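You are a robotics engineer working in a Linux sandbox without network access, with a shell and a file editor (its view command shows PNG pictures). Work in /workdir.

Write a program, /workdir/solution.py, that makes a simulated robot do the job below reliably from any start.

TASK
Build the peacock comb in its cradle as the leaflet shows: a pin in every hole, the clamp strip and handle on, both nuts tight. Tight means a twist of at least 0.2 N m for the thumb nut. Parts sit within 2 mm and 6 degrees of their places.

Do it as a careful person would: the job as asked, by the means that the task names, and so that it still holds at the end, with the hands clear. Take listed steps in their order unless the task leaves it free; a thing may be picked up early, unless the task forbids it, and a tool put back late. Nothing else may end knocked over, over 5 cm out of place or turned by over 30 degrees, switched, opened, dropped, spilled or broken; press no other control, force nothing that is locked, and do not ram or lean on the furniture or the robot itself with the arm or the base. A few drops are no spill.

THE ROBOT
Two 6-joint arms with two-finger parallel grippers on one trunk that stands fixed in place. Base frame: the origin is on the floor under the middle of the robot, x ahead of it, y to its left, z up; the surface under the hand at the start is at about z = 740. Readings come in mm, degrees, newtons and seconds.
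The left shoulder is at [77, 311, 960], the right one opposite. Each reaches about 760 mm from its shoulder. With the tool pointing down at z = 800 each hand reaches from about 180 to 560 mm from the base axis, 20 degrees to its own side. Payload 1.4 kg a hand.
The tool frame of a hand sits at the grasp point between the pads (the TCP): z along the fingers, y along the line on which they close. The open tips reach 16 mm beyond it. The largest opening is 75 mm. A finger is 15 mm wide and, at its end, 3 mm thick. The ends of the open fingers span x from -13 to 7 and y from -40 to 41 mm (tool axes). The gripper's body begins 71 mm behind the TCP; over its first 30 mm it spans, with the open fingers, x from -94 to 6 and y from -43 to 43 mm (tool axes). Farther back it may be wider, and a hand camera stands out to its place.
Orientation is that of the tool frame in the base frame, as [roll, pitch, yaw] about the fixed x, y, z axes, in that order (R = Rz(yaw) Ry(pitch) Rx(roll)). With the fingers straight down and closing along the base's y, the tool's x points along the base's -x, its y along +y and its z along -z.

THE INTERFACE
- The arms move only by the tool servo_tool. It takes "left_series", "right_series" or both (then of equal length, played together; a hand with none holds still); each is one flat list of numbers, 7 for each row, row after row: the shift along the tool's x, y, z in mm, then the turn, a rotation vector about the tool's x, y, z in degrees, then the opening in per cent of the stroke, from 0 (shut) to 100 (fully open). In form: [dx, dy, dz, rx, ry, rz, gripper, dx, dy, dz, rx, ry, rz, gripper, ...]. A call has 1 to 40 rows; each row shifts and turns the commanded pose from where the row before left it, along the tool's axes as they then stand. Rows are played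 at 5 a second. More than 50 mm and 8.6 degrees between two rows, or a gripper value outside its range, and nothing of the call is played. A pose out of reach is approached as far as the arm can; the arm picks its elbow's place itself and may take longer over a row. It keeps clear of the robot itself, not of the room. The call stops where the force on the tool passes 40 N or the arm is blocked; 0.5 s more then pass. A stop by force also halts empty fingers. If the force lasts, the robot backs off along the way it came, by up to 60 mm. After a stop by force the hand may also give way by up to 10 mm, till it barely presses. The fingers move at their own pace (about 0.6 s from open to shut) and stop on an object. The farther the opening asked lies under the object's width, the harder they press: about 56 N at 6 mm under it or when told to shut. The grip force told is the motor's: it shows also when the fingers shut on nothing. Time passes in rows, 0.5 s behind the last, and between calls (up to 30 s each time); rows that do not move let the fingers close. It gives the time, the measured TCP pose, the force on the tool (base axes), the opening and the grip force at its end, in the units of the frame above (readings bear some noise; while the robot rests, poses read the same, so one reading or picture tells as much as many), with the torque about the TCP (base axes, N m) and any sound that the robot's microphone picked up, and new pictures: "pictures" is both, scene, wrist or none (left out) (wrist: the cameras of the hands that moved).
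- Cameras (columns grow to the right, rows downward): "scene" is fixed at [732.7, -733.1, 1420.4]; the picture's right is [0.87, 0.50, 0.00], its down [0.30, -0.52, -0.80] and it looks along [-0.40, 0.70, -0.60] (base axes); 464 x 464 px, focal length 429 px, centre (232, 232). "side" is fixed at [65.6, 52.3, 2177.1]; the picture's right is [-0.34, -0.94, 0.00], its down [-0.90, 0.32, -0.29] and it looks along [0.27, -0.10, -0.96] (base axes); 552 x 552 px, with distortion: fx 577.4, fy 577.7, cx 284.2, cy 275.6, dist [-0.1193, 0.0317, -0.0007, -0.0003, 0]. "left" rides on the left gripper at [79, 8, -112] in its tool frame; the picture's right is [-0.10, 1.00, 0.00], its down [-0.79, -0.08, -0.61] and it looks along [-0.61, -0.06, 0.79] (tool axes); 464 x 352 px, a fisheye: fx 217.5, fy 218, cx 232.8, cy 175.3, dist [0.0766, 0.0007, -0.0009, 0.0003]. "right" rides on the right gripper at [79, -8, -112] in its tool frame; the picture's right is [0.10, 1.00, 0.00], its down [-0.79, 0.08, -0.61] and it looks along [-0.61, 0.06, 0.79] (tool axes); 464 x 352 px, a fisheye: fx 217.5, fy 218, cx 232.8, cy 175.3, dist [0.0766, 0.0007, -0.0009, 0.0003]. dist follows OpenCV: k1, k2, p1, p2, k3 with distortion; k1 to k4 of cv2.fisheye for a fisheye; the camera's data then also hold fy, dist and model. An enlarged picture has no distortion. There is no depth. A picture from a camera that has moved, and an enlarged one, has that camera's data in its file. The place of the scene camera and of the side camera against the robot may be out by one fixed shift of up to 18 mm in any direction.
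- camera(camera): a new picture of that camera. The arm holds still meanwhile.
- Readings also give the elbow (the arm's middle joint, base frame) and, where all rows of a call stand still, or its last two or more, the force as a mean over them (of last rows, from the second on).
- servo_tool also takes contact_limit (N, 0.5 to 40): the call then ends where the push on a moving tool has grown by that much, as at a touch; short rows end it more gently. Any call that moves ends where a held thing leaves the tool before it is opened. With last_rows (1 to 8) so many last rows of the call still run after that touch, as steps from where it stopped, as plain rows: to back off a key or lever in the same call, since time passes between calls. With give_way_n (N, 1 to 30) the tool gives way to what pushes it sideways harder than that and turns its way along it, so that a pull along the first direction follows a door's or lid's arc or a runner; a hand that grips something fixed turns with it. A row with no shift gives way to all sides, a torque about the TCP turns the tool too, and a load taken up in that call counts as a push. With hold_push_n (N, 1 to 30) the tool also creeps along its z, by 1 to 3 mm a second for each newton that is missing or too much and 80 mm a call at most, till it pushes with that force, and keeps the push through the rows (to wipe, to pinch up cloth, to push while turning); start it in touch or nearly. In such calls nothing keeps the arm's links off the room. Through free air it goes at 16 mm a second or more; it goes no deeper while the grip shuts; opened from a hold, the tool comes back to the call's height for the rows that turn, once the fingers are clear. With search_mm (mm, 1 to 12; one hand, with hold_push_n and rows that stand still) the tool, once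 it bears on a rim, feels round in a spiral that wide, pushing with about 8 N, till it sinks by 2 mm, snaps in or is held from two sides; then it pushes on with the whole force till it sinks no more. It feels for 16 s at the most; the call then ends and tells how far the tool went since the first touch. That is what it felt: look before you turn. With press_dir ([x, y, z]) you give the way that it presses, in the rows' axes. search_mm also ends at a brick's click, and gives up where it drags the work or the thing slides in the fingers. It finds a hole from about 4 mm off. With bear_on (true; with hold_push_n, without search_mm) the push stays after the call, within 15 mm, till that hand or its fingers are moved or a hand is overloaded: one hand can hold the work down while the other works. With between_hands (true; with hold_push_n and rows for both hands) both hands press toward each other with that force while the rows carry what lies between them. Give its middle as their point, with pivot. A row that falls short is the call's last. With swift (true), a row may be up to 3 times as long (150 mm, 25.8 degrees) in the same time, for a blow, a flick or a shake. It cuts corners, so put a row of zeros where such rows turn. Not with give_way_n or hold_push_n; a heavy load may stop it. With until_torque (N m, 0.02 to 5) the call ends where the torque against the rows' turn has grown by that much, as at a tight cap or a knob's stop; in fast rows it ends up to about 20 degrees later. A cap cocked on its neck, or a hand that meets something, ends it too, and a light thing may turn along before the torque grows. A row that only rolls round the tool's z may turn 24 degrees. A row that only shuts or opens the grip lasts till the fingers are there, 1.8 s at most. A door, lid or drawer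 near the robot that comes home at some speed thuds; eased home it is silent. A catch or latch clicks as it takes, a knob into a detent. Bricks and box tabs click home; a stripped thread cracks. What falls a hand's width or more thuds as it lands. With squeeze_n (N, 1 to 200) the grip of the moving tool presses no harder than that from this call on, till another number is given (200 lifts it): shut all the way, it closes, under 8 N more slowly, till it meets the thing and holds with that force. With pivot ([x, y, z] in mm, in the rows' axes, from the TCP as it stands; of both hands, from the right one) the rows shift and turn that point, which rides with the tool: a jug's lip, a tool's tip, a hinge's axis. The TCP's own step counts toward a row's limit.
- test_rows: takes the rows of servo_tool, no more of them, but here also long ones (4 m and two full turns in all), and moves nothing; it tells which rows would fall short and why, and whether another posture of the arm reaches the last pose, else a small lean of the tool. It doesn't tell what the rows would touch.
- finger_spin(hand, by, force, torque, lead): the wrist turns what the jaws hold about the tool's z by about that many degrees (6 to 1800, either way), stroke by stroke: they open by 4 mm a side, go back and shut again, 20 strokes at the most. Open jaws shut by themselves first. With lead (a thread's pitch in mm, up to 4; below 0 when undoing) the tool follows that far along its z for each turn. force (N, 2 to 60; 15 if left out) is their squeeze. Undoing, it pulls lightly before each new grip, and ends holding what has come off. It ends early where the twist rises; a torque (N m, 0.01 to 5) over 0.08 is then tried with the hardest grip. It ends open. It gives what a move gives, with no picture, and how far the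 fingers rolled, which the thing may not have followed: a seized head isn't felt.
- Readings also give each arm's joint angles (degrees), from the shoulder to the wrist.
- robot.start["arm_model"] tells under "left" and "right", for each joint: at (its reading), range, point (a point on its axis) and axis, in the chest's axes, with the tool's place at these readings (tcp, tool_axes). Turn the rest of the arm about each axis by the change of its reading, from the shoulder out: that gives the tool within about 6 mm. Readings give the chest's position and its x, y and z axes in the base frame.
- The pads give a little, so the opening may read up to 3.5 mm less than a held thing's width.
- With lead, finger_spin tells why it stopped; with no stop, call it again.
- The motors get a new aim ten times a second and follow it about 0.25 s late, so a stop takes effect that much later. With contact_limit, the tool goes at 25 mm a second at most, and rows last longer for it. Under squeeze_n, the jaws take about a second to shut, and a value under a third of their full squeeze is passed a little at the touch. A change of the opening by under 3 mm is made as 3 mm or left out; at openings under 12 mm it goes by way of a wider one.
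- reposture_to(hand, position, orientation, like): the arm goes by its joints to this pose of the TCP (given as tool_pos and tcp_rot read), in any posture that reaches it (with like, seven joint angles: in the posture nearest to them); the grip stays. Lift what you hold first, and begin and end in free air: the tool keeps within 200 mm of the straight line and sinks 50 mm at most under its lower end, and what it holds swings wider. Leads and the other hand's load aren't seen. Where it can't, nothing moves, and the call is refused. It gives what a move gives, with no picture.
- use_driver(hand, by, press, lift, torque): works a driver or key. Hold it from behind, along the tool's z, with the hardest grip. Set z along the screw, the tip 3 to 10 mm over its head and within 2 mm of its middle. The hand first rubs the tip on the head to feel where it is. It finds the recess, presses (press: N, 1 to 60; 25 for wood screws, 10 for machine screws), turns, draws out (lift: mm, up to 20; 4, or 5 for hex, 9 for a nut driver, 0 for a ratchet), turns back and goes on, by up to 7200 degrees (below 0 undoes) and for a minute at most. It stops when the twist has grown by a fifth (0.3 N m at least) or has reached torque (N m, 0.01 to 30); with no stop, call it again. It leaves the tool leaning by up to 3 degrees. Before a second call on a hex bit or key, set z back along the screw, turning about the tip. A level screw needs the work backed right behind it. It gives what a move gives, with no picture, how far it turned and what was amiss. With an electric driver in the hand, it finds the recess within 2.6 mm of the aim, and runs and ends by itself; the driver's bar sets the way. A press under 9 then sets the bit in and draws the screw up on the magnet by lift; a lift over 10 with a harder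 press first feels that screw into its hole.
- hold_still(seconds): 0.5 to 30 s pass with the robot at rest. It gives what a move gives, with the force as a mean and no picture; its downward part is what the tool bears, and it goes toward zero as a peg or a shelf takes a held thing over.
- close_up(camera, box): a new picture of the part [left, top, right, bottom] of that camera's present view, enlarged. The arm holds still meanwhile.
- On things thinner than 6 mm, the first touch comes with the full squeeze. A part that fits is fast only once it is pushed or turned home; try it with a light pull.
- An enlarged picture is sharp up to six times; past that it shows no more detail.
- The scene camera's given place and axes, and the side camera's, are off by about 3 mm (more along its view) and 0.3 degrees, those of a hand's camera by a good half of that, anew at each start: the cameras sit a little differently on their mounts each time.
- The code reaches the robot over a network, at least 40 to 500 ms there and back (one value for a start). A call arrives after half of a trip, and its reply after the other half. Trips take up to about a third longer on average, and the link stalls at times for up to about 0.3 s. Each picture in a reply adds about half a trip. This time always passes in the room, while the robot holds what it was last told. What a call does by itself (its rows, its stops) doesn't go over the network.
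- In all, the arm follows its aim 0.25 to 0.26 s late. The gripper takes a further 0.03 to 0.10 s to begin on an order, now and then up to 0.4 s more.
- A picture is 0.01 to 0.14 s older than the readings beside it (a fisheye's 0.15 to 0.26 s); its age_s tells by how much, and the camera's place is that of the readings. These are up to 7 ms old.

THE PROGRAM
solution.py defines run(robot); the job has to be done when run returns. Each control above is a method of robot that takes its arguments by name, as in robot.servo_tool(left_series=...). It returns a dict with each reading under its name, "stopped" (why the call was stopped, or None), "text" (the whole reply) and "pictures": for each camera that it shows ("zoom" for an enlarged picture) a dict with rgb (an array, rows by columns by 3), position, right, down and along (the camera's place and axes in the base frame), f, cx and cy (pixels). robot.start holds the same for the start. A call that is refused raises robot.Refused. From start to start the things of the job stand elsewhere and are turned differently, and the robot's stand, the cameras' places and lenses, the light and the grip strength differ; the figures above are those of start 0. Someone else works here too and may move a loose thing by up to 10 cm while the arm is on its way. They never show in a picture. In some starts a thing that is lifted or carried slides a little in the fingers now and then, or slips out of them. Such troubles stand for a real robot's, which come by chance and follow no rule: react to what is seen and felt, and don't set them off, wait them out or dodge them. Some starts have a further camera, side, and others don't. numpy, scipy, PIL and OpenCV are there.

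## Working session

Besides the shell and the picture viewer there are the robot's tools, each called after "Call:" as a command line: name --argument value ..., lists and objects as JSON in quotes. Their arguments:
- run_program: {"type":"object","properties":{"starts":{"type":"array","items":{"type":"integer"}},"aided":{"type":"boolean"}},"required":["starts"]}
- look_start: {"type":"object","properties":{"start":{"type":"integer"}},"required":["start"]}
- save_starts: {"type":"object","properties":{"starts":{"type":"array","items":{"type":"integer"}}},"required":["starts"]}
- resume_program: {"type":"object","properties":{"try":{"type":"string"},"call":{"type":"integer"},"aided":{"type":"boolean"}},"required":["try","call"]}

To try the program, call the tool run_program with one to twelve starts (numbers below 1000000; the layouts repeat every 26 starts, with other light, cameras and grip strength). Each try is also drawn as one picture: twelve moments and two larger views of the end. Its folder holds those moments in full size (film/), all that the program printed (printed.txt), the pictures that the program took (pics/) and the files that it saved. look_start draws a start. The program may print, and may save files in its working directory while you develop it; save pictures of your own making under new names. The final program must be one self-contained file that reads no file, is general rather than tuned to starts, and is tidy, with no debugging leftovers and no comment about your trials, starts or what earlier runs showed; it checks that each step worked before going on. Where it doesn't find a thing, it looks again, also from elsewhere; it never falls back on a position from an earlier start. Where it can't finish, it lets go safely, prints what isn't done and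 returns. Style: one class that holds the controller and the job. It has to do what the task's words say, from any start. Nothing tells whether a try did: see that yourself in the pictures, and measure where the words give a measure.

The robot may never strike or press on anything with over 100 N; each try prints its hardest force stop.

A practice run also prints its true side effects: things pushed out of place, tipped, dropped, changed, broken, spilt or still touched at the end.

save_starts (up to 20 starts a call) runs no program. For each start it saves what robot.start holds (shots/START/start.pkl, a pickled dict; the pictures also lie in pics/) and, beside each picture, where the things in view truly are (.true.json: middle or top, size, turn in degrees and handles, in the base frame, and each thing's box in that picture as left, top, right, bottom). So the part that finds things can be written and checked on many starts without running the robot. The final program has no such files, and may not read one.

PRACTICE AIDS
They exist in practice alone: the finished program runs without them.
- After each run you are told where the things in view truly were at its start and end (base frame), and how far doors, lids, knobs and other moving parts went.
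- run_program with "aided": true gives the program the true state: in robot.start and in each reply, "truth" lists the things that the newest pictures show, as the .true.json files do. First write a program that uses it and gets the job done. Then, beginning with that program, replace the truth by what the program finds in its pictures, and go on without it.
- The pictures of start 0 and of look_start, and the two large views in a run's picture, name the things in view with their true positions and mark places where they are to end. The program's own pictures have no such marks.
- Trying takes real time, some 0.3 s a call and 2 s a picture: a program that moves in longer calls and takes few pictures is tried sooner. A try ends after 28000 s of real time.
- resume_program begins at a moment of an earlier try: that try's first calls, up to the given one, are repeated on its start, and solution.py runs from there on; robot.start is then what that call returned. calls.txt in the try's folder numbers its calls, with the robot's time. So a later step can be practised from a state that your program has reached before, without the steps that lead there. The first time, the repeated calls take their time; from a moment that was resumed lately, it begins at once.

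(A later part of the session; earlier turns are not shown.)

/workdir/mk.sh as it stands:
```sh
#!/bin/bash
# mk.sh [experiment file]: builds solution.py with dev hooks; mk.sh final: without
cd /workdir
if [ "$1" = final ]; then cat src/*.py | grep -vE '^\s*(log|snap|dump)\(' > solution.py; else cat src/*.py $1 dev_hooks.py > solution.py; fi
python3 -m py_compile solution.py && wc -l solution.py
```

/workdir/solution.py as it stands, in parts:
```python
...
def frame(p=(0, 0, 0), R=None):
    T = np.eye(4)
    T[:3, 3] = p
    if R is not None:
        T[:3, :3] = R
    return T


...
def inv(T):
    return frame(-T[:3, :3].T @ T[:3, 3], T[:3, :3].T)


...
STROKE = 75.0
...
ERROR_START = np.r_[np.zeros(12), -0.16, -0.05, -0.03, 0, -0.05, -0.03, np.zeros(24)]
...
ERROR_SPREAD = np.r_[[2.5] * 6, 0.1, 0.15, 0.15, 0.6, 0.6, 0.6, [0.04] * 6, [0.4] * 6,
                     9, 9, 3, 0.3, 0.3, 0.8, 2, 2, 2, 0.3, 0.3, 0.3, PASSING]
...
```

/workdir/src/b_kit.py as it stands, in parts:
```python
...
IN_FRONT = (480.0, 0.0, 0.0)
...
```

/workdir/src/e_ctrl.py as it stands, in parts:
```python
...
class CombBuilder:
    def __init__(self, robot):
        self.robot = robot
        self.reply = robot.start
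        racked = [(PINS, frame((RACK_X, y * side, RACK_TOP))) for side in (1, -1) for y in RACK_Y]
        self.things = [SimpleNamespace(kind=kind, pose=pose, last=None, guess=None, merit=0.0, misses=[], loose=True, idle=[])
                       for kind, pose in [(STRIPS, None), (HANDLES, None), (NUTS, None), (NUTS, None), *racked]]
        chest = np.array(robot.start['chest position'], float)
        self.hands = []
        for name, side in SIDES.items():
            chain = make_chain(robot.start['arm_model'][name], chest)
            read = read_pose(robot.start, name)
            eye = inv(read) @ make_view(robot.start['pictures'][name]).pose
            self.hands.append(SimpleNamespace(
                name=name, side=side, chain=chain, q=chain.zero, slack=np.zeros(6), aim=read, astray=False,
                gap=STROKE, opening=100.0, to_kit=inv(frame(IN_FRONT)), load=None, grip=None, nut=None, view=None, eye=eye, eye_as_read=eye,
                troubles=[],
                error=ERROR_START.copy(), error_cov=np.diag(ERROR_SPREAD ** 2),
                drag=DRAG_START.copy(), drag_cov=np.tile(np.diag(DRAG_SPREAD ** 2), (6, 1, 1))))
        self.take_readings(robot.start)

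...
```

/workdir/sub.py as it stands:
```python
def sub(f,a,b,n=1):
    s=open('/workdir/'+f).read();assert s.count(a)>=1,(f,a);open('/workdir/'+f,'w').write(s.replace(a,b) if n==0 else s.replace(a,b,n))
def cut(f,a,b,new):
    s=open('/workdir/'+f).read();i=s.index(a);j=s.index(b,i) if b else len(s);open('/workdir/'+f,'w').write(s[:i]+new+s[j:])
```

```bash
cd /workdir; sed -n 760,1230p solution.py
```

```text
    def take_readings(self, reply):
        self.reply = reply
        for hand in self.hands:
            hand.gap = reply[hand.name + '_finger_gap']
            self.note_pose(hand, read_pose(reply, hand.name), np.array(reply[hand.name + '_joint angles'], float)[JOINTS])

    def note_pose(self, hand, read, q):
        """Refines the joint angles by the tool's pose as read."""
        T, J, _ = forward(hand.chain, q)
        weight = 1 / np.array([0.08, 0.08, 0.08, 0.04, 0.04, 0.04])
        miss = between(T, read, T[:3, 3]) * weight
        self.follow(hand, q + np.linalg.lstsq(np.r_[J * weight[:, None], np.eye(6) / 0.05], np.r_[miss, np.zeros(6)], rcond=None)[0])
        self.carry(hand)

    def carry(self, hand):
        if hand.load:
            hand.load.pose = self.pose(hand) @ hand.grip

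    def follow(self, hand, q):
        """Notes a change of the joints: it takes up their play, and what was learnt in passing fades."""
        hand.slack = np.clip(hand.slack + (q - hand.q) / (PLAY / 2), -1, 1)
        travel = np.abs(q - hand.q)
        keep = np.r_[np.ones(36), np.full(6, np.exp(-np.linalg.norm(travel) / 30))]
        hand.error = hand.error * keep
        hand.error_cov = hand.error_cov * np.outer(keep, keep) + np.diag((1 - keep ** 2) * ERROR_SPREAD ** 2)
        keep = np.r_[1, 1, 1, np.full(2, np.exp(-np.linalg.norm(travel) / 15))]
        hand.drag = hand.drag * keep
        hand.drag_cov = hand.drag_cov * np.outer(keep, keep) + np.diag((1 - keep ** 2) * DRAG_SPREAD ** 2)
        hand.q = q

    def pose(self, hand):
        return true_pose(hand, hand.q, hand.slack)[0]

    def doubt(self, hand):
        """The covariance of the tool's pose."""
        slopes = true_pose(hand, hand.q, hand.slack)[2]
        return slopes @ hand.error_cov @ slopes.T

    # ------------------------------------------------------------ moving

    def posture(self, hand, goal, q=None, margin=2.0):
        """Readings at which the tool truly stands at the goal, and by how much they miss it."""
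        q = hand.q if q is None else q
        for _ in range(3):
            T = true_pose(hand, q, hand.slack)[0]
            q, miss = inverse(hand.chain, forward(hand.chain, q)[0] @ inv(T) @ goal, q, margin)
            if miss > 40:
                break
        return q, miss

    def solve(self, hand, goal, margin=2.0):
        """The posture for a pose anywhere, or None if it is out of reach."""
        facing = self.heading(hand, goal[:3, 3]) * hand.chain.axes[0, 2]
        q, miss = self.posture(hand, goal, np.r_[facing, MID_POSTURE[1:]], margin)
        return q if miss < 0.5 and trunk_room(hand.chain, q) > 3 * margin else None

    def line(self, hand, goal, step=15.0, start=None):
        """Postures along the straight way to the goal, as far as the arm reaches."""
        q = hand.q if start is None else start
        T = true_pose(hand, q, hand.slack)[0]
        way = between(T, goal, T[:3, 3])
        count = int(max(np.linalg.norm(way[:3]) / step, np.linalg.norm(way[3:]) / 5)) + 1
        path = []
        for share in np.arange(1, count + 1) / count:
            q, miss = self.posture(hand, nudge(way * share, T[:3, 3]) @ T, q)
            if miss > 1.5:
                break
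            path.append(q)
        return path

    def play(self, hand, path=(), gap=None, picture=False, free=True, **limits):
        """Takes the joints along a path, leading each by its friction and play; tells whether all of it ran."""
        if hand.astray and len(path):
            self.reset_aim(hand)
        if gap is not None:
            hand.opening = float(np.clip(100 * gap / STROKE, 0, 100))
        path = np.array([hand.q, *path])
        steps = np.diff(path, axis=0)
        senses = np.sign(steps) * (np.abs(steps).sum(0) > 0.7 * LEAST_STEP)
        stages = [(path[0], 0.8 * senses[0])] if len(steps) else []
        aims = []
        for q, sense in stages + list(zip(path[1:], senses)):
            lead = (drag_terms(hand.chain, q, sense) * hand.drag).sum(1) - droop(hand, q)
            lead += hand.error[12:18] * (hand.slack - np.sign(sense)) * (sense != 0)
            command = np.clip(q + lead, *hand.chain.limits.T)
            aims.append(forward(hand.chain, command)[0])
        start = hand.q
        for q in path[1:-1]:
            self.follow(hand, q)
        ran = self.send(hand, aims, picture, limits)
        if ran and free and len(steps):
            self.learn_drag(hand, command, senses[-1] * (np.abs(path[-1] - start) > 0.7 * LEAST_STEP))
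        return ran

    def send(self, hand, aims, picture, limits):
        """Plays a series of commanded poses; tells whether all of it ran."""
        rows = []
        for aim in aims:
            step = inv(hand.aim) @ aim
            for left in range(int(max(np.linalg.norm(step[:3, 3]) / 45, np.linalg.norm(turn_of(step[:3, :3])) / 8)) + 1, 0, -1):
                # The robot takes rows in tenths of a mm and hundredths of a degree.
                step = inv(hand.aim) @ aim
                shift, turn = np.round(step[:3, 3] / left, 1), np.round(turn_of(step[:3, :3]) / left, 2)
                rows.append([*shift, *turn, hand.opening])
                hand.aim = hand.aim @ frame(shift, spin(turn))
        rows += [[0, 0, 0, 0, 0, 0, hand.opening]] * (4 if picture else 2)
        hand.view = None
        while rows:
            series, rows = rows[:40], rows[40:]
            reply = self.robot.servo_tool(**{hand.name + '_series': [float(v) for row in series for v in row]},
                                          pictures='wrist' if picture and not rows else 'none', **limits)
            short = bool(reply['stopped']) or 'out of reach' in reply['text']
            if short:
                break
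        self.take_readings(reply)
        hand.astray = hand.astray or short
        if hand.name in reply.get('pictures', {}):
            hand.view = self.place_view(hand, reply['pictures'][hand.name])
        self.check_loads()
        return not short

    def check_loads(self):
        for hand in self.hands:
            if hand.load and hand.gap < 1:
                thing, hand.load = hand.load, None
                thing.pose = None
                raise Unfinished(f'the {thing.kind.name} slipped out of the fingers')

    def reset_aim(self, hand):
        """Sets the commanded pose anew, which a stop leaves unknown."""
        hand.aim = read_pose(self.reply, hand.name)
        angles = Rotation.from_matrix(hand.aim[:3, :3]).as_euler('xyz', degrees=True)
        with suppress(self.robot.Refused):
            self.take_readings(self.robot.reposture_to(hand=hand.name, position=hand.aim[:3, 3].tolist(), orientation=angles.tolist(),
                                                       like=list(self.reply[hand.name + '_joint angles'])))
            hand.astray = bool(self.reply['stopped'])
        hand.drag_cov[:, 0, 0] += DRAG_SPREAD[0] ** 2

    def learn_drag(self, hand, command, sense):
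        """Learns from a free move how the joints lag."""
        terms, lag = drag_terms(hand.chain, hand.q, sense), command + droop(hand, hand.q) - hand.q
        for j in np.flatnonzero(sense):
            gain = hand.drag_cov[j] @ terms[j]
            variance = terms[j] @ gain + SCATTER[j] ** 2
            surprise = np.clip(lag[j] - terms[j] @ hand.drag[j], -0.6, 0.6)
            hand.drag[j] += gain * surprise / variance
            hand.drag_cov[j] -= np.outer(gain, gain) / variance

    def trim(self, hand, goal, weigh, tries=8):
        """Brings the tool to the goal with the fewest joints, till the weighed miss is under 1; gives that miss."""
        choices = (np.arange(1, 64)[:, None] >> np.arange(6)) & 1
        misses, drag = [], hand.drag.copy()
        for _ in range(tries):
            T, J, _ = true_pose(hand, hand.q, hand.slack)
            miss, slopes = weigh @ between(T, goal, T[:3, 3]), weigh @ J
            misses.append(np.linalg.norm(miss))
            if misses[-1] < 1:
                break
            if len(misses) > 3 and min(misses[-3:]) > max(2, 0.8 * misses[-4]):
                # Something is in the way, so the lag just learnt was no friction.
                hand.drag = drag
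                break
            best = (np.inf, None)
            for chosen in choices:
                A = slopes * chosen
                step = np.linalg.solve(A.T @ A + 0.02 * np.eye(6), A.T @ miss)
                step = np.sign(step) * np.maximum(np.abs(step), LEAST_STEP) * chosen
                cost = np.sum((miss - slopes @ step) ** 2) + np.sum((A * SCATTER) ** 2)
                best = min(best, (cost, tuple(step)))
            if best[0] > 0.8 * miss @ miss:
                break
            step = np.array(best[1])
            count = int(np.abs(step).max() / 1.0) + 1
            self.play(hand, [hand.q + step * (k + 1) / count for k in range(count)])
        T = self.pose(hand)
        return np.linalg.norm(weigh @ between(T, goal, T[:3, 3]))

    # ------------------------------------------------------------ looking

    def other(self, hand):
        return self.hands[hand is self.hands[0]]

    def scenery(self, *left_out):
        """Shapes and poses of all parts whose place is known, and of the table."""
        return [(DESK, np.eye(4))] + [(t.kind.body, t.pose) for t in self.things if t.pose is not None and not any(t is o for o in left_out)]

    def scene(self, *left_out):
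        return [(KIT, np.eye(4))] + self.scenery(*left_out)

    def outer_shape(self, hand):
        return hand_shape(round(hand.gap)), self.pose(hand)

    def place_view(self, hand, picture, enlarged=False):
        """Places a hand's picture by the kit's edges in it; this also corrects the hand's pose."""
        view = make_view(picture)
        self.note_pose(hand, view.pose @ inv(hand.eye_as_read), hand.q)
        T, _, slopes = true_pose(hand, hand.q, hand.slack)
        view.pose, view.hidden = T @ hand.eye, [self.outer_shape(h) for h in (hand, self.other(hand))]
        view.faith = 12 if enlarged else 150
        cov = self.doubt(hand) + spread(0.25, 0.06)
        pivot, others = T[:3, 3], self.scenery()
        seen = fit([view], KIT, np.eye(4), cov, pivot, others, *((5, (20, 6)) if enlarged else ()))
        if not enlarged and (seen.found < 0.35 or np.trace(cov[:3, :3]) > 30):
            for guess in search([view], KIT, np.eye(4), cov + spread(3, 1), pivot, others, keep=2):
                other = fit([view], KIT, np.eye(4), cov, pivot, others, guess=guess)
                seen = other if other.support > seen.support else seen
        view.sure = seen.found > 0.3 and seen.count > (30 if enlarged else 50)
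        if view.sure:
            gain = hand.error_cov @ slopes.T @ np.linalg.inv(cov)
            hand.error = hand.error + gain @ between(T, inv(seen.pose) @ T, pivot)
            hand.error_cov = hand.error_cov - gain @ (cov - seen.cov) @ gain.T
            view.pose = inv(seen.pose) @ view.pose
            view.hidden[0] = (view.hidden[0][0], inv(seen.pose) @ T)
            self.carry(hand)
        return view

    def look(self, hand):
        if hand.view is None:
            hand.view = self.place_view(hand, self.robot.camera(camera=hand.name)['pictures'][hand.name])
        return hand.view

    def zoom(self, hand, points, margin=8):
        """An enlarged picture round these points, or None if they are out of sight."""
        view = self.look(hand)
        pixels = project(view, np.asarray(points, float))
        pixels = pixels[inside(view, pixels)]
        if not len(pixels):
            return None
        half = np.clip(np.ptp(pixels, axis=0).max() / 2 + margin, 39, 170)
        middle = np.clip((pixels.min(0) + pixels.max(0)) / 2, half, view.size - half)
        box = [int(round(v)) for v in (*(middle - half), *(middle + half))]
        return self.place_view(hand, self.robot.close_up(camera=hand.name, box=box)['pictures']['zoom'], True)

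    def find_kit(self, camera):
        """Finds the kit roughly, by a fixed camera; tells whether it shows there."""
        T, middle = frame(IN_FRONT), 780 * Z
        view = make_view(self.robot.camera(camera=camera)['pictures'][camera])
        guesses = search([view], KIT, T, spread((60, 90, 4), (0.2, 0.2, 10)), at(T, middle), [(DESK, T)], count=12000, blurs=(8, 5, 3))
        seen = max((fit([view], KIT, T, spread(8, (0.3, 0.3, 1)), at(T, middle), [(DESK, T)]) for T in guesses), key=lambda seen: seen.support)
        for hand in self.hands:
            hand.to_kit = inv(frame(at(seen.pose, middle) * (1, 1, 0), spin(turn_of(seen.pose[:3, :3]) * Z)))
        return seen.found > 0.35

    def heading(self, hand, point):
        """The direction from the shoulder to a point."""
        x, y, _ = np.asarray(point) - at(hand.to_kit, hand.chain.points[0])
        return np.arctan2(y, x) / DEG


    # ------------------------------------------------------------ planning

    def room(self, hand, T, gap, *left_out):
        """How far the hand and its load stay from everything else at this pose."""
        scene = self.scene(hand.load, *left_out)
        least = clearance(hand_shape(round(gap)), T, scene)
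        return clearance(hand.load.kind.body, T @ hand.grip, scene, least) if hand.load else least

    def apart(self, hand, q, other_q):
        """The distance between the two arms."""
        return cdist(skeleton(hand.chain, q), skeleton(self.other(hand).chain, other_q)).min()

    def strain(self, hand, T):
        """A cost that grows toward the ends of the arm's reach and where something has gone wrong."""
        q = self.solve(hand, T, 4)
        if q is None:
            return np.inf
        spare = np.minimum(q - hand.chain.limits[:, 0], hand.chain.limits[:, 1] - q)
        costs = np.r_[max(0, 75 - q[2]) / 15, np.maximum(0, 20 - spare) / 10, (q[4] - 90) / 50, q[5] / 90]
        return costs @ costs + sum(2 * np.exp(-np.sum((q - bad) ** 2) / 20 ** 2) for bad in hand.troubles)

    def way_off(self, hand, thing, P, hold):
        """The room on the freest way off from a hold, and that way: upward, or backward from under something."""
        T, best = P @ hold, (-np.inf, None)
        for back in (0, 2):
            out = unit(way_out(T) - back * unit(T[:3, 2] * (1, 1, 0)))
            room = min(self.room(hand, frame(out * way) @ T, thing.kind.opening, thing) for way in (0, 20, 40))
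            if lies_low(P):
                room = min(room, 3 + clearance(thing.kind.body, frame(out * 30) @ P, [(COMB, np.eye(4))]))
            best = max(best, (room, out), key=lambda pair: pair[0])
            if room > 0.5 or not lies_low(P):
                break
        return best

    def easiest(self, hand, thing, choices, hold, most):
        """Of some (cost, pose) pairs for a thing, the one where the hand holds it best, with the whole cost."""
        corners, rated = hand_shape(thing.kind.opening).points, []
        for cost, P in choices:
            points = at(P @ hold, corners)
            if cost < most and (P @ hold)[2, 2] < -0.15 and (points[:, 2] - ground(points) > 0.15 * (14 - corners[:, 2])).all():
                rated.append((cost + self.strain(hand, frame(way_out(P @ hold) * 35) @ P @ hold), P))
        best = (most, None)
        for cost, P in sorted(rated, key=lambda pair: pair[0]):
            if cost >= best[0]:
                break
            room = self.way_off(hand, thing, P, hold)[0]
            cost += (max(0, 4 - room) / 3) ** 2
            if room > 0.5 and cost < best[0] and self.solve(hand, P @ hold, 4) is not None:
                best = (cost, P)
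        return best

    def plan(self, thing, pose, grips, goals, most=30.0):
        """The hand and the hold that take a thing from a pose to one of the (cost, pose) goals most easily."""
        best = SimpleNamespace(cost=most, hand=None)
        starts = [(0, pose @ frame(R=R)) for R in thing.kind.turns]
        for (cost, hold), hand in product(sorted(grips, key=lambda pair: pair[0]), self.hands):
            first, start = self.easiest(hand, thing, starts, hold, best.cost - cost)
            if start is not None:
                last, goal = self.easiest(hand, thing, goals, hold, best.cost - cost - first)
                if goal is not None:
                    best = SimpleNamespace(cost=cost + first + last, hand=hand, hold=hold, start=start, goal=goal)
        return best if best.hand else None

    def plan_direct(self, thing, pose, goal):
        return self.plan(thing, pose, thing.kind.grips, [(0, goal @ frame(R=R)) for R in thing.kind.turns])

    def free_places(self, thing, goal, lays, onward=True):
        """Poses in which a thing may be let go over the board, each with a cost for the way on from there."""
        kind, places = thing.kind, []
        for (x, y), lay in product(LAY_BYS, lays):
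            place = np.array([x, y, BOARD_TOP])
            rest = lying(kind, lay, place)
            if clearance(kind.body, rest, [(COMB, np.eye(4))] + self.scenery(thing)[1:]) < 19:
                continue
            way = self.plan_direct(thing, rest, goal) if onward else SimpleNamespace(cost=(y / 200) ** 2)
            if way:
                places += [(way.cost + (tilt / 12) ** 2, lying(kind, lay @ R @ spin(Y * tilt), place + Z))
                           for R in kind.turns[::2 if kind.round else 1] for tilt in kind.leeway]
        return places

    def plan_detour(self, thing, goal, most):
        """A way to lay a thing down anew, where it cannot well go to its goal as it lies."""
        kind = thing.kind
        for rank, lays in enumerate(kind.lays):
            way = self.plan(thing, thing.pose, kind.spare_grips, self.free_places(thing, goal, lays, not rank), most - 30 * bool(rank))
            if way:
                return way
        return None

    def route(self, hand, goal, gap=None):
        """Postures on the lowest way to a pose that keeps clear of everything."""
        last = self.solve(hand, goal)
        if last is None:
            raise Unfinished('a place is out of reach')
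        ends = [(hand.q, self.pose(hand)), (last, goal)]
        best = (-np.inf, None)
        for k in range(12):
            level = min(T[2, 3] for _, T in ends) + 20 * k
            up, down = ([q] + (self.line(hand, frame(Z * (level - T[2, 3])) @ T, start=q) if level > T[2, 3] + 1 else []) for q, T in ends)
            over = swing(up[-1], down[-1], 3.0 * max(0, k - 5))
            room = min(min(self.room(hand, true_pose(hand, q, hand.slack)[0], max(hand.gap, gap or 0)),
                           8 + trunk_room(hand.chain, q)) for q in over)
            if room > best[0]:
                best = (room, up[1:] + over + down[-2::-1])
            if room > 12:
                break
        return best[1]

    def travel(self, hand, goal, gap=None, picture=False):
        """Takes the tool to a pose; the other arm makes way if it has to."""
        other = self.other(hand)
        for crowded in (False, True):
            path = self.route(hand, goal, gap)
            if crowded or min(self.apart(hand, q, other.q) for q in path) < min(130, self.apart(hand, hand.q, other.q) - 5):
                self.park(other)
            if self.play(hand, path, gap, picture):
                return
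            if self.reply['stopped']:
                break
        raise Unfinished(f'the {hand.name} arm was stopped on its way')

    # ------------------------------------------------------------ getting ready

    def park(self, hand):
        self.play(hand, self.route(hand, hand.to_kit @ frame((290, 440 * hand.side, 1000), lean(10 * hand.side, 15))))

    def calibrate(self, hand):
        """Finds the hand against the kit, and its camera against its fingers."""
        for point, pitch in (((-130, 120 * hand.side, 940), 15), ((-150, 30 * hand.side, 880), 5)):
            self.travel(hand, frame(point, lean(self.heading(hand, point), pitch)), STROKE, True)
        if not self.look(hand).sure:
            raise Unfinished(f'the {hand.name} camera does not show the kit')
        views = [self.zoom(hand, at(self.pose(hand), [(7, y, 16), (-15, y, 0), (7, y, -10)])) for y in (hand.gap / 2, -hand.gap / 2)]
        T = self.pose(hand)
        for view in views:
            view.pose, view.hidden, view.faith = T @ hand.eye, [], 75
        fingers = shape(finger_solids(hand.gap, (FINGER_END, FINGER_ROOT)))
        seen = fit(views, fingers, T, spread(2, 0.17), views[0].pose[:3, 3], self.scene(), 5, (36, 12, 4))
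        hand.eye = inv(seen.pose) @ T @ hand.eye
        hand.error[30:36] += between(np.eye(4), inv(T) @ seen.pose, np.zeros(3))
        hand.view = None

    def stand_by(self, hand, point):
        """Puts a free hand where its camera sees the point from its own side, clear of the other arm."""
        for distance, heading in product((350, 400, 450), (45, 60, 75)):
            R = lean(-heading * hand.side, 38)
            T = frame(point - R @ (hand.eye[:3, 3] + distance * unit(np.array([-0.4, 0, 1]))), R)
            q = self.solve(hand, T)
            if q is not None and self.apart(hand, q, self.other(hand).q) > 145:
                if np.linalg.norm(self.pose(hand)[:3, 3] - T[:3, 3]) > 70:
                    self.travel(hand, T, STROKE, True)
                return

    # ------------------------------------------------------------ finding the parts

    def close_views(self, hands, points):
        views = [view for view in (self.zoom(hand, points) for hand in hands) if view]
        for view in views:
            view.faith = 25
        return views

    def measure(self, hands, thing, cov, pivot=None):
        """Finds a thing anew near the place where it should be; tells whether it shows there."""
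        kind, scene = thing.kind, self.scene(thing)
        views = self.close_views(hands, at(thing.pose, kind.body.marks))
        seen = fit_part(views, kind, thing.pose, cov, scene, pivot)
        if seen.merit < WELL_SEEN and thing.loose:
            wide = cov + spread((3, 3, 3 if len(views) > 1 else 0.3), 3) + spread(0, 5 if kind.round else (0, 7, 0), thing.pose[:3, :3])
            other = fit_part(views, kind, thing.pose, wide, scene, pivot, (70, 30, 10, 4))
            seen = other if other.merit > 1.25 * seen.merit else seen
        if seen.found > BARELY_SEEN:
            thing.pose = seen.pose
        return seen.found > BARELY_SEEN

    def confirm(self, hands, thing, cov):
        if not self.measure(hands, thing, cov):
            thing.last, thing.pose = thing.pose, None
            raise Unfinished(f'the {thing.kind.name} is not where it was')

    def examine(self, thing, guesses):
        """Takes a thing as found at the best of some guesses, each a few poses close together; a miss there counts against it."""
        kind = thing.kind
        for poses in guesses:
            poses = [T @ frame(Y * shift) for T in poses for shift in kind.shifts]
            views = self.close_views(self.hands, np.concatenate([at(T, kind.body.points) for T in poses]))
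            seen = fit_any(views, kind, poses, self.scene())
            seen.merit *= 0.75 ** sum(np.linalg.norm(at(seen.pose, kind.middle) - at(T, kind.middle)) < 10 for T in thing.misses)
            if seen.count > 25 and seen.merit > thing.merit:
                thing.merit, thing.guess = seen.merit, seen.pose
            if thing.merit > CLEARLY_SEEN:
                break
        if thing.merit > WELL_SEEN:
            thing.pose = thing.guess

    def survey(self, wanted, goal, first):
        """Finds all parts that lie loose, going from one lookout to the next till the wanted one is found."""
        for thing in self.things:
            thing.merit = 0.0
            if thing.loose and thing.pose is not None and lies_low(thing.pose):
                thing.last, thing.pose = thing.pose, None
        for (x, y, z), heading, pitch in LOOKOUTS[first:] + LOOKOUTS[:first]:
            for hand in self.hands:
                self.travel(hand, frame((x, y * hand.side, z), lean(heading * hand.side, pitch)), STROKE)
            views = [self.look(hand) for hand in self.hands]
            for thing in self.things:
                if thing.pose is None and thing.last is not None:
                    self.examine(thing, [[thing.last]] + [[goal]] * (thing is wanted))
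            for thing in self.things:
                if thing.pose is None:
                    places = [spot for view in views for spot in spots(view, self.scene(), thing.kind, 6 if thing.kind.round else 2)]
                    self.examine(thing, [rest_poses(thing.kind, spot) for spot in distinct(places)])
            if wanted.pose is not None:
                return
        if wanted.merit < BARELY_SEEN:
            raise Unfinished(f'the {wanted.kind.name} is nowhere to be seen')
        wanted.pose = wanted.guess

    # ------------------------------------------------------------ taking and placing

    def watch_load(self, hand):
        """Measures, with both hands' cameras, how the load sits between the fingers."""
```

```bash
cd /workdir; python3 - <<'EOF'
s=open('src/b_kit.py').read().rstrip('\n')+'\n\n\n'; open('src/b_kit.py','w').write(s)
s=open('src/e_ctrl.py').read().rstrip('\n')+'\n\n'; open('src/e_ctrl.py','w').write(s)
s=open('src/f_job.py').read().lstrip('\n'); open('src/f_job.py','w').write(s)
exec(open('sub.py').read())
sub('src/e_ctrl.py', """                gap=STROKE, opening=100.0, to_kit=inv(frame(IN_FRONT)), load=None, grip=None, nut=None, view=None, eye=eye, eye_as_read=eye,
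                troubles=[],
                error=ERROR_START.copy(), error_cov=np.diag(ERROR_SPREAD ** 2),
""", """                gap=STROKE, opening=100.0, to_kit=inv(frame(IN_FRONT)), load=None, grip=None, nut=None, troubles=[],
                view=None, eye=eye, eye_as_read=eye, error=ERROR_START.copy(), error_cov=np.diag(ERROR_SPREAD ** 2),
""")
EOF
./mk.sh final; grep -n -B3 -A2 "^# ----\|    # ----" solution.py | grep -v "^--" | cut -c1-80 | head -90; md5sum solution.py
```

```text
1539 solution.py
19-DEG = np.pi / 180
20-
21-
22:# ---------------------------------------------------------------- poses
23-
24-def unit(v):
74-    return A @ np.diag(np.r_[np.broadcast_to(shift, 3), np.broadcast_to(turn,
75-
76-
77:# ---------------------------------------------------------------- shapes
78-
79-UNKNOWN, MAPLE, PLY, TABLE, WALNUT, HOLE, RED, BRASS, STEEL, ROBOT = range(10
153-    return reach, material, normal
154-
155-
156:# ---------------------------------------------------------------- the kit's
157-
158-TABLE_TOP, BOARD_TOP, BAR_TOP, STUD_TOP = 740.0, 753.0, 808.8, 846.3
314-    lays=(tilted((0, 1)), tilted((45, 4)), tilted((90, 4))), leeway=(0, 8, -
315-
316-
317:# ---------------------------------------------------------------- pictures
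318-
319-def make_view(picture):
605-    return max((attempt(T, (10, 4, 4), seen.pose) for seen, T in rough[:8]),
606-
607-
608:# ---------------------------------------------------------------- the arm's
609-
610-JOINTS = [0, 1, 3, 4, 5, 6]
730-    return np.concatenate(rows)
731-
732-
733:# ---------------------------------------------------------------- the contr
734-
735-class Unfinished(Exception):
757-                drag=DRAG_START.copy(), drag_cov=np.tile(np.diag(DRAG_SPREAD
758-        self.take_readings(robot.start)
759-
760:    # ------------------------------------------------------------ readings
761-
762-    def take_readings(self, reply):
797-        slopes = true_pose(hand, hand.q, hand.slack)[2]
798-        return slopes @ hand.error_cov @ slopes.T
799-
800:    # ------------------------------------------------------------ moving
801-
802-    def posture(self, hand, goal, q=None, margin=2.0):
936-        T = self.pose(hand)
937-        return np.linalg.norm(weigh @ between(T, goal, T[:3, 3]))
938-
939:    # ------------------------------------------------------------ looking
940-
941-    def other(self, hand):
1007-        x, y, _ = np.asarray(point) - at(hand.to_kit, hand.chain.points[0])
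1008-        return np.arctan2(y, x) / DEG
1009-
1010:    # ------------------------------------------------------------ planning
1011-
1012-    def room(self, hand, T, gap, *left_out):
1128-                break
1129-        raise Unfinished(f'the {hand.name} arm was stopped on its way')
1130-
1131:    # ------------------------------------------------------------ getting 
1132-
1133-    def park(self, hand):
1160-                    self.travel(hand, T, STROKE, True)
1161-                return
1162-
1163:    # ------------------------------------------------------------ finding 
1164-
1165-    def close_views(self, hands, points):
1224-            raise Unfinished(f'the {wanted.kind.name} is nowhere to be seen
1225-        wanted.pose = wanted.guess
1226-
1227:    # ------------------------------------------------------------ taking a
1228-
1229-    def watch_load(self, hand):
1403-                self.recover(goal)
1404-        raise Unfinished(reason)
1405-
1406:    # ------------------------------------------------------------ turning 
1407-
1408-    def sweep(self, hand, nut):
1478-        if nut.pose[2, 3] > NUT_SEAT + 2:
1479-            raise Unfinished('a thumb nut binds above its seat')
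1480-
1481:    # ------------------------------------------------------------ the job
1482-
1483-    def nearest(self, kind, goal):
cc3800b27e6849fc0cfa3d13220ab3a8  solution.py
```

Call:
run_program --starts '[16,17,18,19,20,21,22,23,24,25]' --aided false

```text
start 16: the program ran to its end; ended at 1504 s after 805 calls; force stops 0; side effects: none; picture: runs/045_start16/film.png
truly, at the start (base frame, mm): comb pin middle [531.0, 130.0, 788.0], turned -90.0 degrees; comb pin middle [531.0, 172.0, 788.0], turned -90.0 degrees; comb pin middle [531.0, 214.0, 788.0], turned -90.0 degrees; comb pin middle [531.0, 256.0, 788.0], turned -90.0 degrees; comb pin middle [531.0, -270.0, 788.0], turned -90.0 degrees; comb pin middle [531.0, -312.0, 788.0], turned -90.0 degrees; comb pin middle [531.0, -354.0, 788.0], turned -90.0 degrees; comb pin middle [531.0, -396.0, 788.0], turned -90.0 degrees; clamp strip middle [406.0, 130.0, 765.0], turned -90.0 degrees; comb handle middle [332.0, -192.0, 770.0], turned 76.0 degrees; thumb nut middle [469.0, 119.0, 760.0], turned 131.0 degrees; thumb nut middle [475.0, -411.0, 760.0], turned -96.0 degrees; comb bar middle [511.0, -70.0, 821.0], turned -90.0 degrees; kit board middle [481.0, -70.0, 773.0], turned -90.0 degrees
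truly, at the end (base frame, mm): comb pin middle [501.0, 7.0, 790.0], turned -105.0 degrees; comb pin middle [500.0, -37.0, 790.0], turned -106.0 degrees; comb pin middle [522.0, -59.0, 790.0], turned -120.0 degrees; comb pin middle [522.0, -15.0, 790.0], turned -105.0 degrees; comb pin middle [500.0, -81.0, 790.0], turned -61.0 degrees; comb pin middle [499.0, -126.0, 790.0], turned -62.0 degrees; comb pin middle [521.0, -148.0, 790.0], turned -75.0 degrees; comb pin middle [521.0, -104.0, 790.0], turned -46.0 degrees; clamp strip middle [512.0, -70.0, 825.0], turned -90.0 degrees; comb handle middle [511.0, -70.0, 851.0], turned 90.0 degrees; thumb nut middle [511.0, 38.0, 839.0], turned 84.0 degrees; thumb nut middle [510.0, -178.0, 839.0], turned -174.0 degrees
The comb is built and both nuts are tight.

start 17: the program ran to its end; ended at 1681 s after 865 calls; force stops 0; side effects: none; picture: runs/045_start17/film.png
truly, at the start (base frame, mm): comb pin middle [531.0, 130.0, 788.0], turned -90.0 degrees; comb pin middle [531.0, 172.0, 788.0], turned -90.0 degrees; comb pin middle [531.0, 214.0, 788.0], turned -90.0 degrees; comb pin middle [531.0, 256.0, 788.0], turned -90.0 degrees; comb pin middle [531.0, -270.0, 788.0], turned -90.0 degrees; comb pin middle [531.0, -312.0, 788.0], turned -90.0 degrees; comb pin middle [531.0, -354.0, 788.0], turned -90.0 degrees; comb pin middle [531.0, -396.0, 788.0], turned -90.0 degrees; clamp strip middle [406.0, 130.0, 765.0], turned -90.0 degrees; comb handle middle [302.0, -217.0, 751.0], turned 91.0 degrees; thumb nut middle [358.0, -14.0, 760.0], turned -8.0 degrees; thumb nut middle [465.0, -136.0, 760.0], turned 36.0 degrees; comb bar middle [511.0, -70.0, 821.0], turned -90.0 degrees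; kit board middle [481.0, -70.0, 773.0], turned -90.0 degrees
truly, at the end (base frame, mm): comb pin middle [501.0, 6.0, 790.0], turned -105.0 degrees; comb pin middle [500.0, -38.0, 790.0], turned -105.0 degrees; comb pin middle [522.0, -60.0, 790.0], turned -121.0 degrees; comb pin middle [522.0, -16.0, 790.0], turned -105.0 degrees; comb pin middle [500.0, -82.0, 790.0], turned -60.0 degrees; comb pin middle [500.0, -126.0, 790.0], turned -61.0 degrees; comb pin middle [522.0, -147.0, 790.0], turned -76.0 degrees; comb pin middle [522.0, -104.0, 790.0], turned -46.0 degrees; clamp strip middle [512.0, -71.0, 825.0], turned -90.0 degrees; comb handle middle [511.0, -70.0, 851.0], turned -90.0 degrees; thumb nut middle [512.0, 37.0, 839.0], turned -53.0 degrees; thumb nut middle [510.0, -179.0, 839.0], turned -67.0 degrees
The comb is built and both nuts are tight.

start 18: the program ran to its end; ended at 1446 s after 738 calls; force stops 0; side effects: none; picture: runs/045_start18/film.png
truly, at the start (base frame, mm): comb pin middle [531.0, 230.0, 788.0], turned -90.0 degrees; comb pin middle [531.0, 272.0, 788.0], turned -90.0 degrees; comb pin middle [531.0, 314.0, 788.0], turned -90.0 degrees; comb pin middle [531.0, 356.0, 788.0], turned -90.0 degrees; comb pin middle [531.0, -170.0, 788.0], turned -90.0 degrees; comb pin middle [531.0, -212.0, 788.0], turned -90.0 degrees; comb pin middle [531.0, -254.0, 788.0], turned -90.0 degrees; comb pin middle [531.0, -296.0, 788.0], turned -90.0 degrees; clamp strip middle [406.0, 230.0, 765.0], turned -90.0 degrees; comb handle middle [340.0, -176.0, 775.0], turned 101.0 degrees; thumb nut middle [454.0, -113.0, 760.0], turned -177.0 degrees; thumb nut middle [472.0, 197.0, 760.0], turned 58.0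 degrees
truly, at the end (base frame, mm): comb pin middle [500.0, 108.0, 790.0], turned -106.0 degrees; comb pin middle [500.0, 64.0, 790.0], turned -120.0 degrees; comb pin middle [522.0, 42.0, 790.0], turned -120.0 degrees; comb pin middle [522.0, 86.0, 790.0], turned -120.0 degrees; comb pin middle [499.0, 20.0, 790.0], turned -60.0 degrees; comb pin middle [500.0, -24.0, 790.0], turned -75.0 degrees; comb pin middle [522.0, -46.0, 790.0], turned -90.0 degrees; comb pin middle [522.0, -2.0, 790.0], turned -61.0 degrees; clamp strip middle [511.0, 30.0, 825.0], turned -90.0 degrees; comb handle middle [511.0, 30.0, 851.0], turned 90.0 degrees; thumb nut middle [510.0, -78.0, 839.0], turned 89.0 degrees; thumb nut middle [511.0, 138.0, 839.0], turned 42.0 degrees
The comb is built and both nuts are tight.

start 19: the program ran to its end; ended at 1686 s after 755 calls; force stops 0; side effects: none; picture: runs/045_start19/film.png
truly, at the start (base frame, mm): comb pin middle [531.0, 180.0, 788.0], turned -90.0 degrees; comb pin middle [531.0, 222.0, 788.0], turned -90.0 degrees; comb pin middle [531.0, 264.0, 788.0], turned -90.0 degrees; comb pin middle [531.0, 306.0, 788.0], turned -90.0 degrees; comb pin middle [531.0, -220.0, 788.0], turned -90.0 degrees; comb pin middle [531.0, -262.0, 788.0], turned -90.0 degrees; comb pin middle [531.0, -304.0, 788.0], turned -90.0 degrees; comb pin middle [531.0, -346.0, 788.0], turned -90.0 degrees; clamp strip middle [406.0, 180.0, 765.0], turned -90.0 degrees; comb handle middle [388.0, -326.0, 775.0], turned -112.0 degrees; thumb nut middle [479.0, -323.0, 760.0], turned 104.0 degrees; thumb nut middle [445.0, -13.0, 760.0], turned 88.0 degrees
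truly, at the end (base frame, mm): comb pin middle [500.0, 57.0, 790.0], turned -105.0 degrees; comb pin middle [501.0, 12.0, 790.0], turned -105.0 degrees; comb pin middle [500.0, -32.0, 790.0], turned -75.0 degrees; comb pin middle [500.0, -76.0, 790.0], turned -61.0 degrees; comb pin middle [522.0, -97.0, 790.0], turned -75.0 degrees; comb pin middle [522.0, -54.0, 790.0], turned -61.0 degrees; clamp strip middle [511.0, -21.0, 825.0], turned -90.0 degrees; comb handle middle [511.0, -20.0, 851.0], turned -90.0 degrees; thumb nut middle [510.0, -128.0, 839.0], turned 23.0 degrees; thumb nut middle [512.0, 88.0, 839.0], turned 8.0 degrees
The comb is built and both nuts are tight.

start 20: the program ran to its end; ended at 2052 s after 1059 calls; force stops 0; side effects: none; picture: runs/045_start20/film.png
truly, at the start (base frame, mm): comb pin middle [531.0, 230.0, 788.0], turned -90.0 degrees; comb pin middle [531.0, 272.0, 788.0], turned -90.0 degrees; comb pin middle [531.0, 314.0, 788.0], turned -90.0 degrees; comb pin middle [531.0, 356.0, 788.0], turned -90.0 degrees; comb pin middle [531.0, -170.0, 788.0], turned -90.0 degrees; comb pin middle [531.0, -212.0, 788.0], turned -90.0 degrees; comb pin middle [531.0, -254.0, 788.0], turned -90.0 degrees; comb pin middle [531.0, -296.0, 788.0], turned -90.0 degrees; clamp strip middle [406.0, 230.0, 765.0], turned -90.0 degrees; comb handle middle [403.0, -194.0, 775.0], turned -105.0 degrees; thumb nut middle [479.0, 295.0, 760.0], turned -65.0 degrees; thumb nut middle [445.0, 14.0, 760.0], turned 38.0 degrees; comb bar middle [511.0, 30.0, 821.0], turned -90.0 degrees; kit board middle [481.0, 30.0, 773.0], turned -90.0 degrees
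truly, at the end (base frame, mm): comb pin middle [501.0, 107.0, 790.0], turned -106.0 degrees; comb pin middle [500.0, 64.0, 790.0], turned -120.0 degrees; comb pin middle [522.0, 42.0, 790.0], turned -120.0 degrees; comb pin middle [522.0, 86.0, 790.0], turned -120.0 degrees; comb pin middle [500.0, 20.0, 790.0], turned -75.0 degrees; comb pin middle [500.0, -24.0, 790.0], turned -74.0 degrees; comb pin middle [522.0, -46.0, 790.0], turned -75.0 degrees; comb pin middle [522.0, -2.0, 790.0], turned -61.0 degrees; clamp strip middle [511.0, 31.0, 825.0], turned -90.0 degrees; comb handle middle [511.0, 31.0, 851.0], turned -90.0 degrees; thumb nut middle [510.0, -77.0, 839.0], turned 176.0 degrees; thumb nut middle [512.0, 139.0, 839.0], turned -19.0 degrees
The comb is built and both nuts are tight.

start 21: the program ran to its end; ended at 1754 s after 969 calls; force stops 0; side effects: none; picture: runs/045_start21/film.png
truly, at the start (base frame, mm): comb pin middle [531.0, 230.0, 788.0], turned -90.0 degrees; comb pin middle [531.0, 272.0, 788.0], turned -90.0 degrees; comb pin middle [531.0, 314.0, 788.0], turned -90.0 degrees; comb pin middle [531.0, 356.0, 788.0], turned -90.0 degrees; comb pin middle [531.0, -170.0, 788.0], turned -90.0 degrees; comb pin middle [531.0, -212.0, 788.0], turned -90.0 degrees; comb pin middle [531.0, -254.0, 788.0], turned -90.0 degrees; comb pin middle [531.0, -296.0, 788.0], turned -90.0 degrees; clamp strip middle [406.0, 230.0, 765.0], turned -90.0 degrees; comb handle middle [493.0, -380.0, 770.0], turned -22.0 degrees; thumb nut middle [460.0, -204.0, 760.0], turned -24.0 degrees; thumb nut middle [317.0, 107.0, 747.0], turned 40.0 degrees
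truly, at the end (base frame, mm): comb pin middle [500.0, 108.0, 790.0], turned -106.0 degrees; comb pin middle [500.0, 64.0, 790.0], turned -120.0 degrees; comb pin middle [522.0, 41.0, 790.0], turned -120.0 degrees; comb pin middle [523.0, 85.0, 790.0], turned -120.0 degrees; comb pin middle [500.0, 19.0, 790.0], turned -60.0 degrees; comb pin middle [499.0, -25.0, 790.0], turned -75.0 degrees; comb pin middle [522.0, -2.0, 790.0], turned -60.0 degrees; clamp strip middle [511.0, 30.0, 825.0], turned -90.0 degrees; comb handle middle [512.0, 31.0, 851.0], turned 90.0 degrees; thumb nut middle [510.0, -78.0, 839.0], turned -111.0 degrees; thumb nut middle [512.0, 138.0, 839.0], turned -15.0 degrees
The comb is built and both nuts are tight.

start 22: the program ran to its end; ended at 43 s after 11 calls; force stops 0; side effects: none; picture: runs/045_start22/film.png
truly, at the start (base frame, mm): comb pin middle [531.0, 330.0, 788.0], turned -90.0 degrees; comb pin middle [531.0, 372.0, 788.0], turned -90.0 degrees; comb pin middle [531.0, 414.0, 788.0], turned -90.0 degrees; comb pin middle [531.0, 456.0, 788.0], turned -90.0 degrees; comb pin middle [531.0, -70.0, 788.0], turned -90.0 degrees; comb pin middle [531.0, -112.0, 788.0], turned -90.0 degrees; comb pin middle [531.0, -154.0, 788.0], turned -90.0 degrees; comb pin middle [531.0, -196.0, 788.0], turned -90.0 degrees; clamp strip middle [406.0, 330.0, 765.0], turned -90.0 degrees; comb handle middle [402.0, -204.0, 775.0], turned 108.0 degrees; thumb nut middle [473.0, 462.0, 760.0], turned 35.0 degrees; thumb nut middle [480.0, -213.0, 760.0], turned -125.0 degrees
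truly, at the end (base frame, mm): comb pin middle [531.0, 330.0, 788.0], turned -90.0 degrees; comb pin middle [531.0, 372.0, 788.0], turned -90.0 degrees; comb pin middle [531.0, 414.0, 788.0], turned -90.0 degrees; comb pin middle [531.0, 456.0, 788.0], turned -90.0 degrees; comb pin middle [531.0, -70.0, 788.0], turned -90.0 degrees; comb pin middle [531.0, -112.0, 788.0], turned -90.0 degrees; comb pin middle [531.0, -154.0, 788.0], turned -90.0 degrees; comb pin middle [531.0, -196.0, 788.0], turned -90.0 degrees; clamp strip middle [406.0, 330.0, 765.0], turned -90.0 degrees; comb handle middle [402.0, -204.0, 775.0], turned 108.0 degrees; thumb nut middle [473.0, 462.0, 760.0], turned 35.0 degrees; thumb nut middle [480.0, -213.0, 760.0], turned -125.0 degrees; comb bar middle [511.0, 130.0, 821.0], turned -90.0 degrees; kit board middle [481.0, 130.0, 773.0], turned -90.0 degrees
Not done: finding the kit, the pins, the clamp strip, the handle, the thumb nuts, tightening the nuts (a place is out of reach).

start 23: the program ran to its end; ended at 1763 s after 835 calls; force stops 0; side effects: none; picture: runs/045_start23/film.png
truly, at the start (base frame, mm): comb pin middle [531.0, 230.0, 788.0], turned -90.0 degrees; comb pin middle [531.0, 272.0, 788.0], turned -90.0 degrees; comb pin middle [531.0, 314.0, 788.0], turned -90.0 degrees; comb pin middle [531.0, 356.0, 788.0], turned -90.0 degrees; comb pin middle [531.0, -170.0, 788.0], turned -90.0 degrees; comb pin middle [531.0, -212.0, 788.0], turned -90.0 degrees; comb pin middle [531.0, -254.0, 788.0], turned -90.0 degrees; comb pin middle [531.0, -296.0, 788.0], turned -90.0 degrees; clamp strip middle [406.0, 230.0, 765.0], turned -90.0 degrees; comb handle middle [449.0, -300.0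, 775.0], turned -89.0 degrees; thumb nut middle [309.0, 191.0, 753.0], turned -86.0 degrees; thumb nut middle [375.0, 41.0, 760.0], turned 21.0 degrees; comb bar middle [511.0, 30.0, 821.0], turned -90.0 degrees; kit board middle [481.0, 30.0, 773.0], turned -90.0 degrees
truly, at the end (base frame, mm): comb pin middle [501.0, 107.0, 790.0], turned -119.0 degrees; comb pin middle [501.0, 62.0, 790.0], turned -120.0 degrees; comb pin middle [522.0, 41.0, 790.0], turned -119.0 degrees; comb pin middle [522.0, 84.0, 790.0], turned -135.0 degrees; comb pin middle [500.0, 18.0, 790.0], turned -75.0 degrees; comb pin middle [500.0, -26.0, 790.0], turned -75.0 degrees; comb pin middle [522.0, -47.0, 790.0], turned -75.0 degrees; comb pin middle [522.0, -3.0, 790.0], turned -60.0 degrees; clamp strip middle [511.0, 30.0, 825.0], turned -90.0 degrees; comb handle middle [512.0, 30.0, 851.0], turned -90.0 degrees; thumb nut middle [512.0, 137.0, 839.0], turned 150.0 degrees; thumb nut middle [511.0, -79.0, 839.0], turned -107.0 degrees
The comb is built and both nuts are tight.

start 24: the program ran to its end; ended at 1474 s after 571 calls; force stops 0; side effects: none; picture: runs/045_start24/film.png
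truly, at the start (base frame, mm): comb pin middle [531.0, 230.0, 788.0], turned -90.0 degrees; comb pin middle [531.0, 272.0, 788.0], turned -90.0 degrees; comb pin middle [531.0, 314.0, 788.0], turned -90.0 degrees; comb pin middle [531.0, 356.0, 788.0], turned -90.0 degrees; comb pin middle [531.0, -170.0, 788.0], turned -90.0 degrees; comb pin middle [531.0, -212.0, 788.0], turned -90.0 degrees; comb pin middle [531.0, -254.0, 788.0], turned -90.0 degrees; comb pin middle [531.0, -296.0, 788.0], turned -90.0 degrees; clamp strip middle [406.0, 230.0, 765.0], turned -90.0 degrees; comb handle middle [359.0, -246.0, 775.0], turned 112.0 degrees; thumb nut middle [503.0, -131.0, 760.0], turned -30.0 degrees; thumb nut middle [342.0, 27.0, 760.0], turned 90.0 degrees
truly, at the end (base frame, mm): comb pin middle [501.0, 107.0, 790.0], turned -105.0 degrees; comb pin middle [501.0, 63.0, 790.0], turned -120.0 degrees; comb pin middle [522.0, 41.0, 790.0], turned -120.0 degrees; comb pin middle [522.0, 85.0, 790.0], turned -120.0 degrees; comb pin middle [501.0, 19.0, 790.0], turned -75.0 degrees; comb pin middle [500.0, -25.0, 790.0], turned -75.0 degrees; comb pin middle [522.0, -47.0, 790.0], turned -75.0 degrees; comb pin middle [522.0, -3.0, 790.0], turned -61.0 degrees; clamp strip middle [511.0, 30.0, 825.0], turned -90.0 degrees; comb handle middle [512.0, 30.0, 851.0], turned -90.0 degrees; thumb nut middle [503.0, -131.0, 760.0], turned -30.0 degrees; thumb nut middle [512.0, 138.0, 839.0], turned 141.0 degrees
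Not done: the thumb nuts, tightening the nuts (the thumb nut lies where no hand can take it).

start 25: the program ran to its end; ended at 1686 s after 815 calls; force stops 0; side effects: none; picture: runs/045_start25/film.png
truly, at the start (base frame, mm): comb pin middle [531.0, 130.0, 788.0], turned -90.0 degrees; comb pin middle [531.0, 172.0, 788.0], turned -90.0 degrees; comb pin middle [531.0, 214.0, 788.0], turned -90.0 degrees; comb pin middle [531.0, 256.0, 788.0], turned -90.0 degrees; comb pin middle [531.0, -270.0, 788.0], turned -90.0 degrees; comb pin middle [531.0, -312.0, 788.0], turned -90.0 degrees; comb pin middle [531.0, -354.0, 788.0], turned -90.0 degrees; comb pin middle [531.0, -396.0, 788.0], turned -90.0 degrees; clamp strip middle [406.0, 130.0, 765.0], turned -90.0 degrees; comb handle middle [415.0, -344.0, 775.0], turned -78.0 degrees; thumb nut middle [465.0, 36.0, 760.0], turned 21.0 degrees; thumb nut middle [346.0, -274.0, 760.0], turned 115.0 degrees
truly, at the end (base frame, mm): comb pin middle [500.0, 7.0, 790.0], turned -105.0 degrees; comb pin middle [500.0, -37.0, 790.0], turned -105.0 degrees; comb pin middle [522.0, -59.0, 790.0], turned -121.0 degrees; comb pin middle [522.0, -15.0, 790.0], turned -120.0 degrees; comb pin middle [500.0, -81.0, 790.0], turned -60.0 degrees; comb pin middle [500.0, -125.0, 790.0], turned -75.0 degrees; comb pin middle [522.0, -147.0, 790.0], turned -75.0 degrees; comb pin middle [522.0, -103.0, 790.0], turned -45.0 degrees; clamp strip middle [511.0, -70.0, 825.0], turned -90.0 degrees; comb handle middle [511.0, -71.0, 851.0], turned 90.0 degrees; thumb nut middle [512.0, 38.0, 839.0], turned -22.0 degrees; thumb nut middle [510.0, -178.0, 839.0], turned 25.0 degrees
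The comb is built and both nuts are tight.
```

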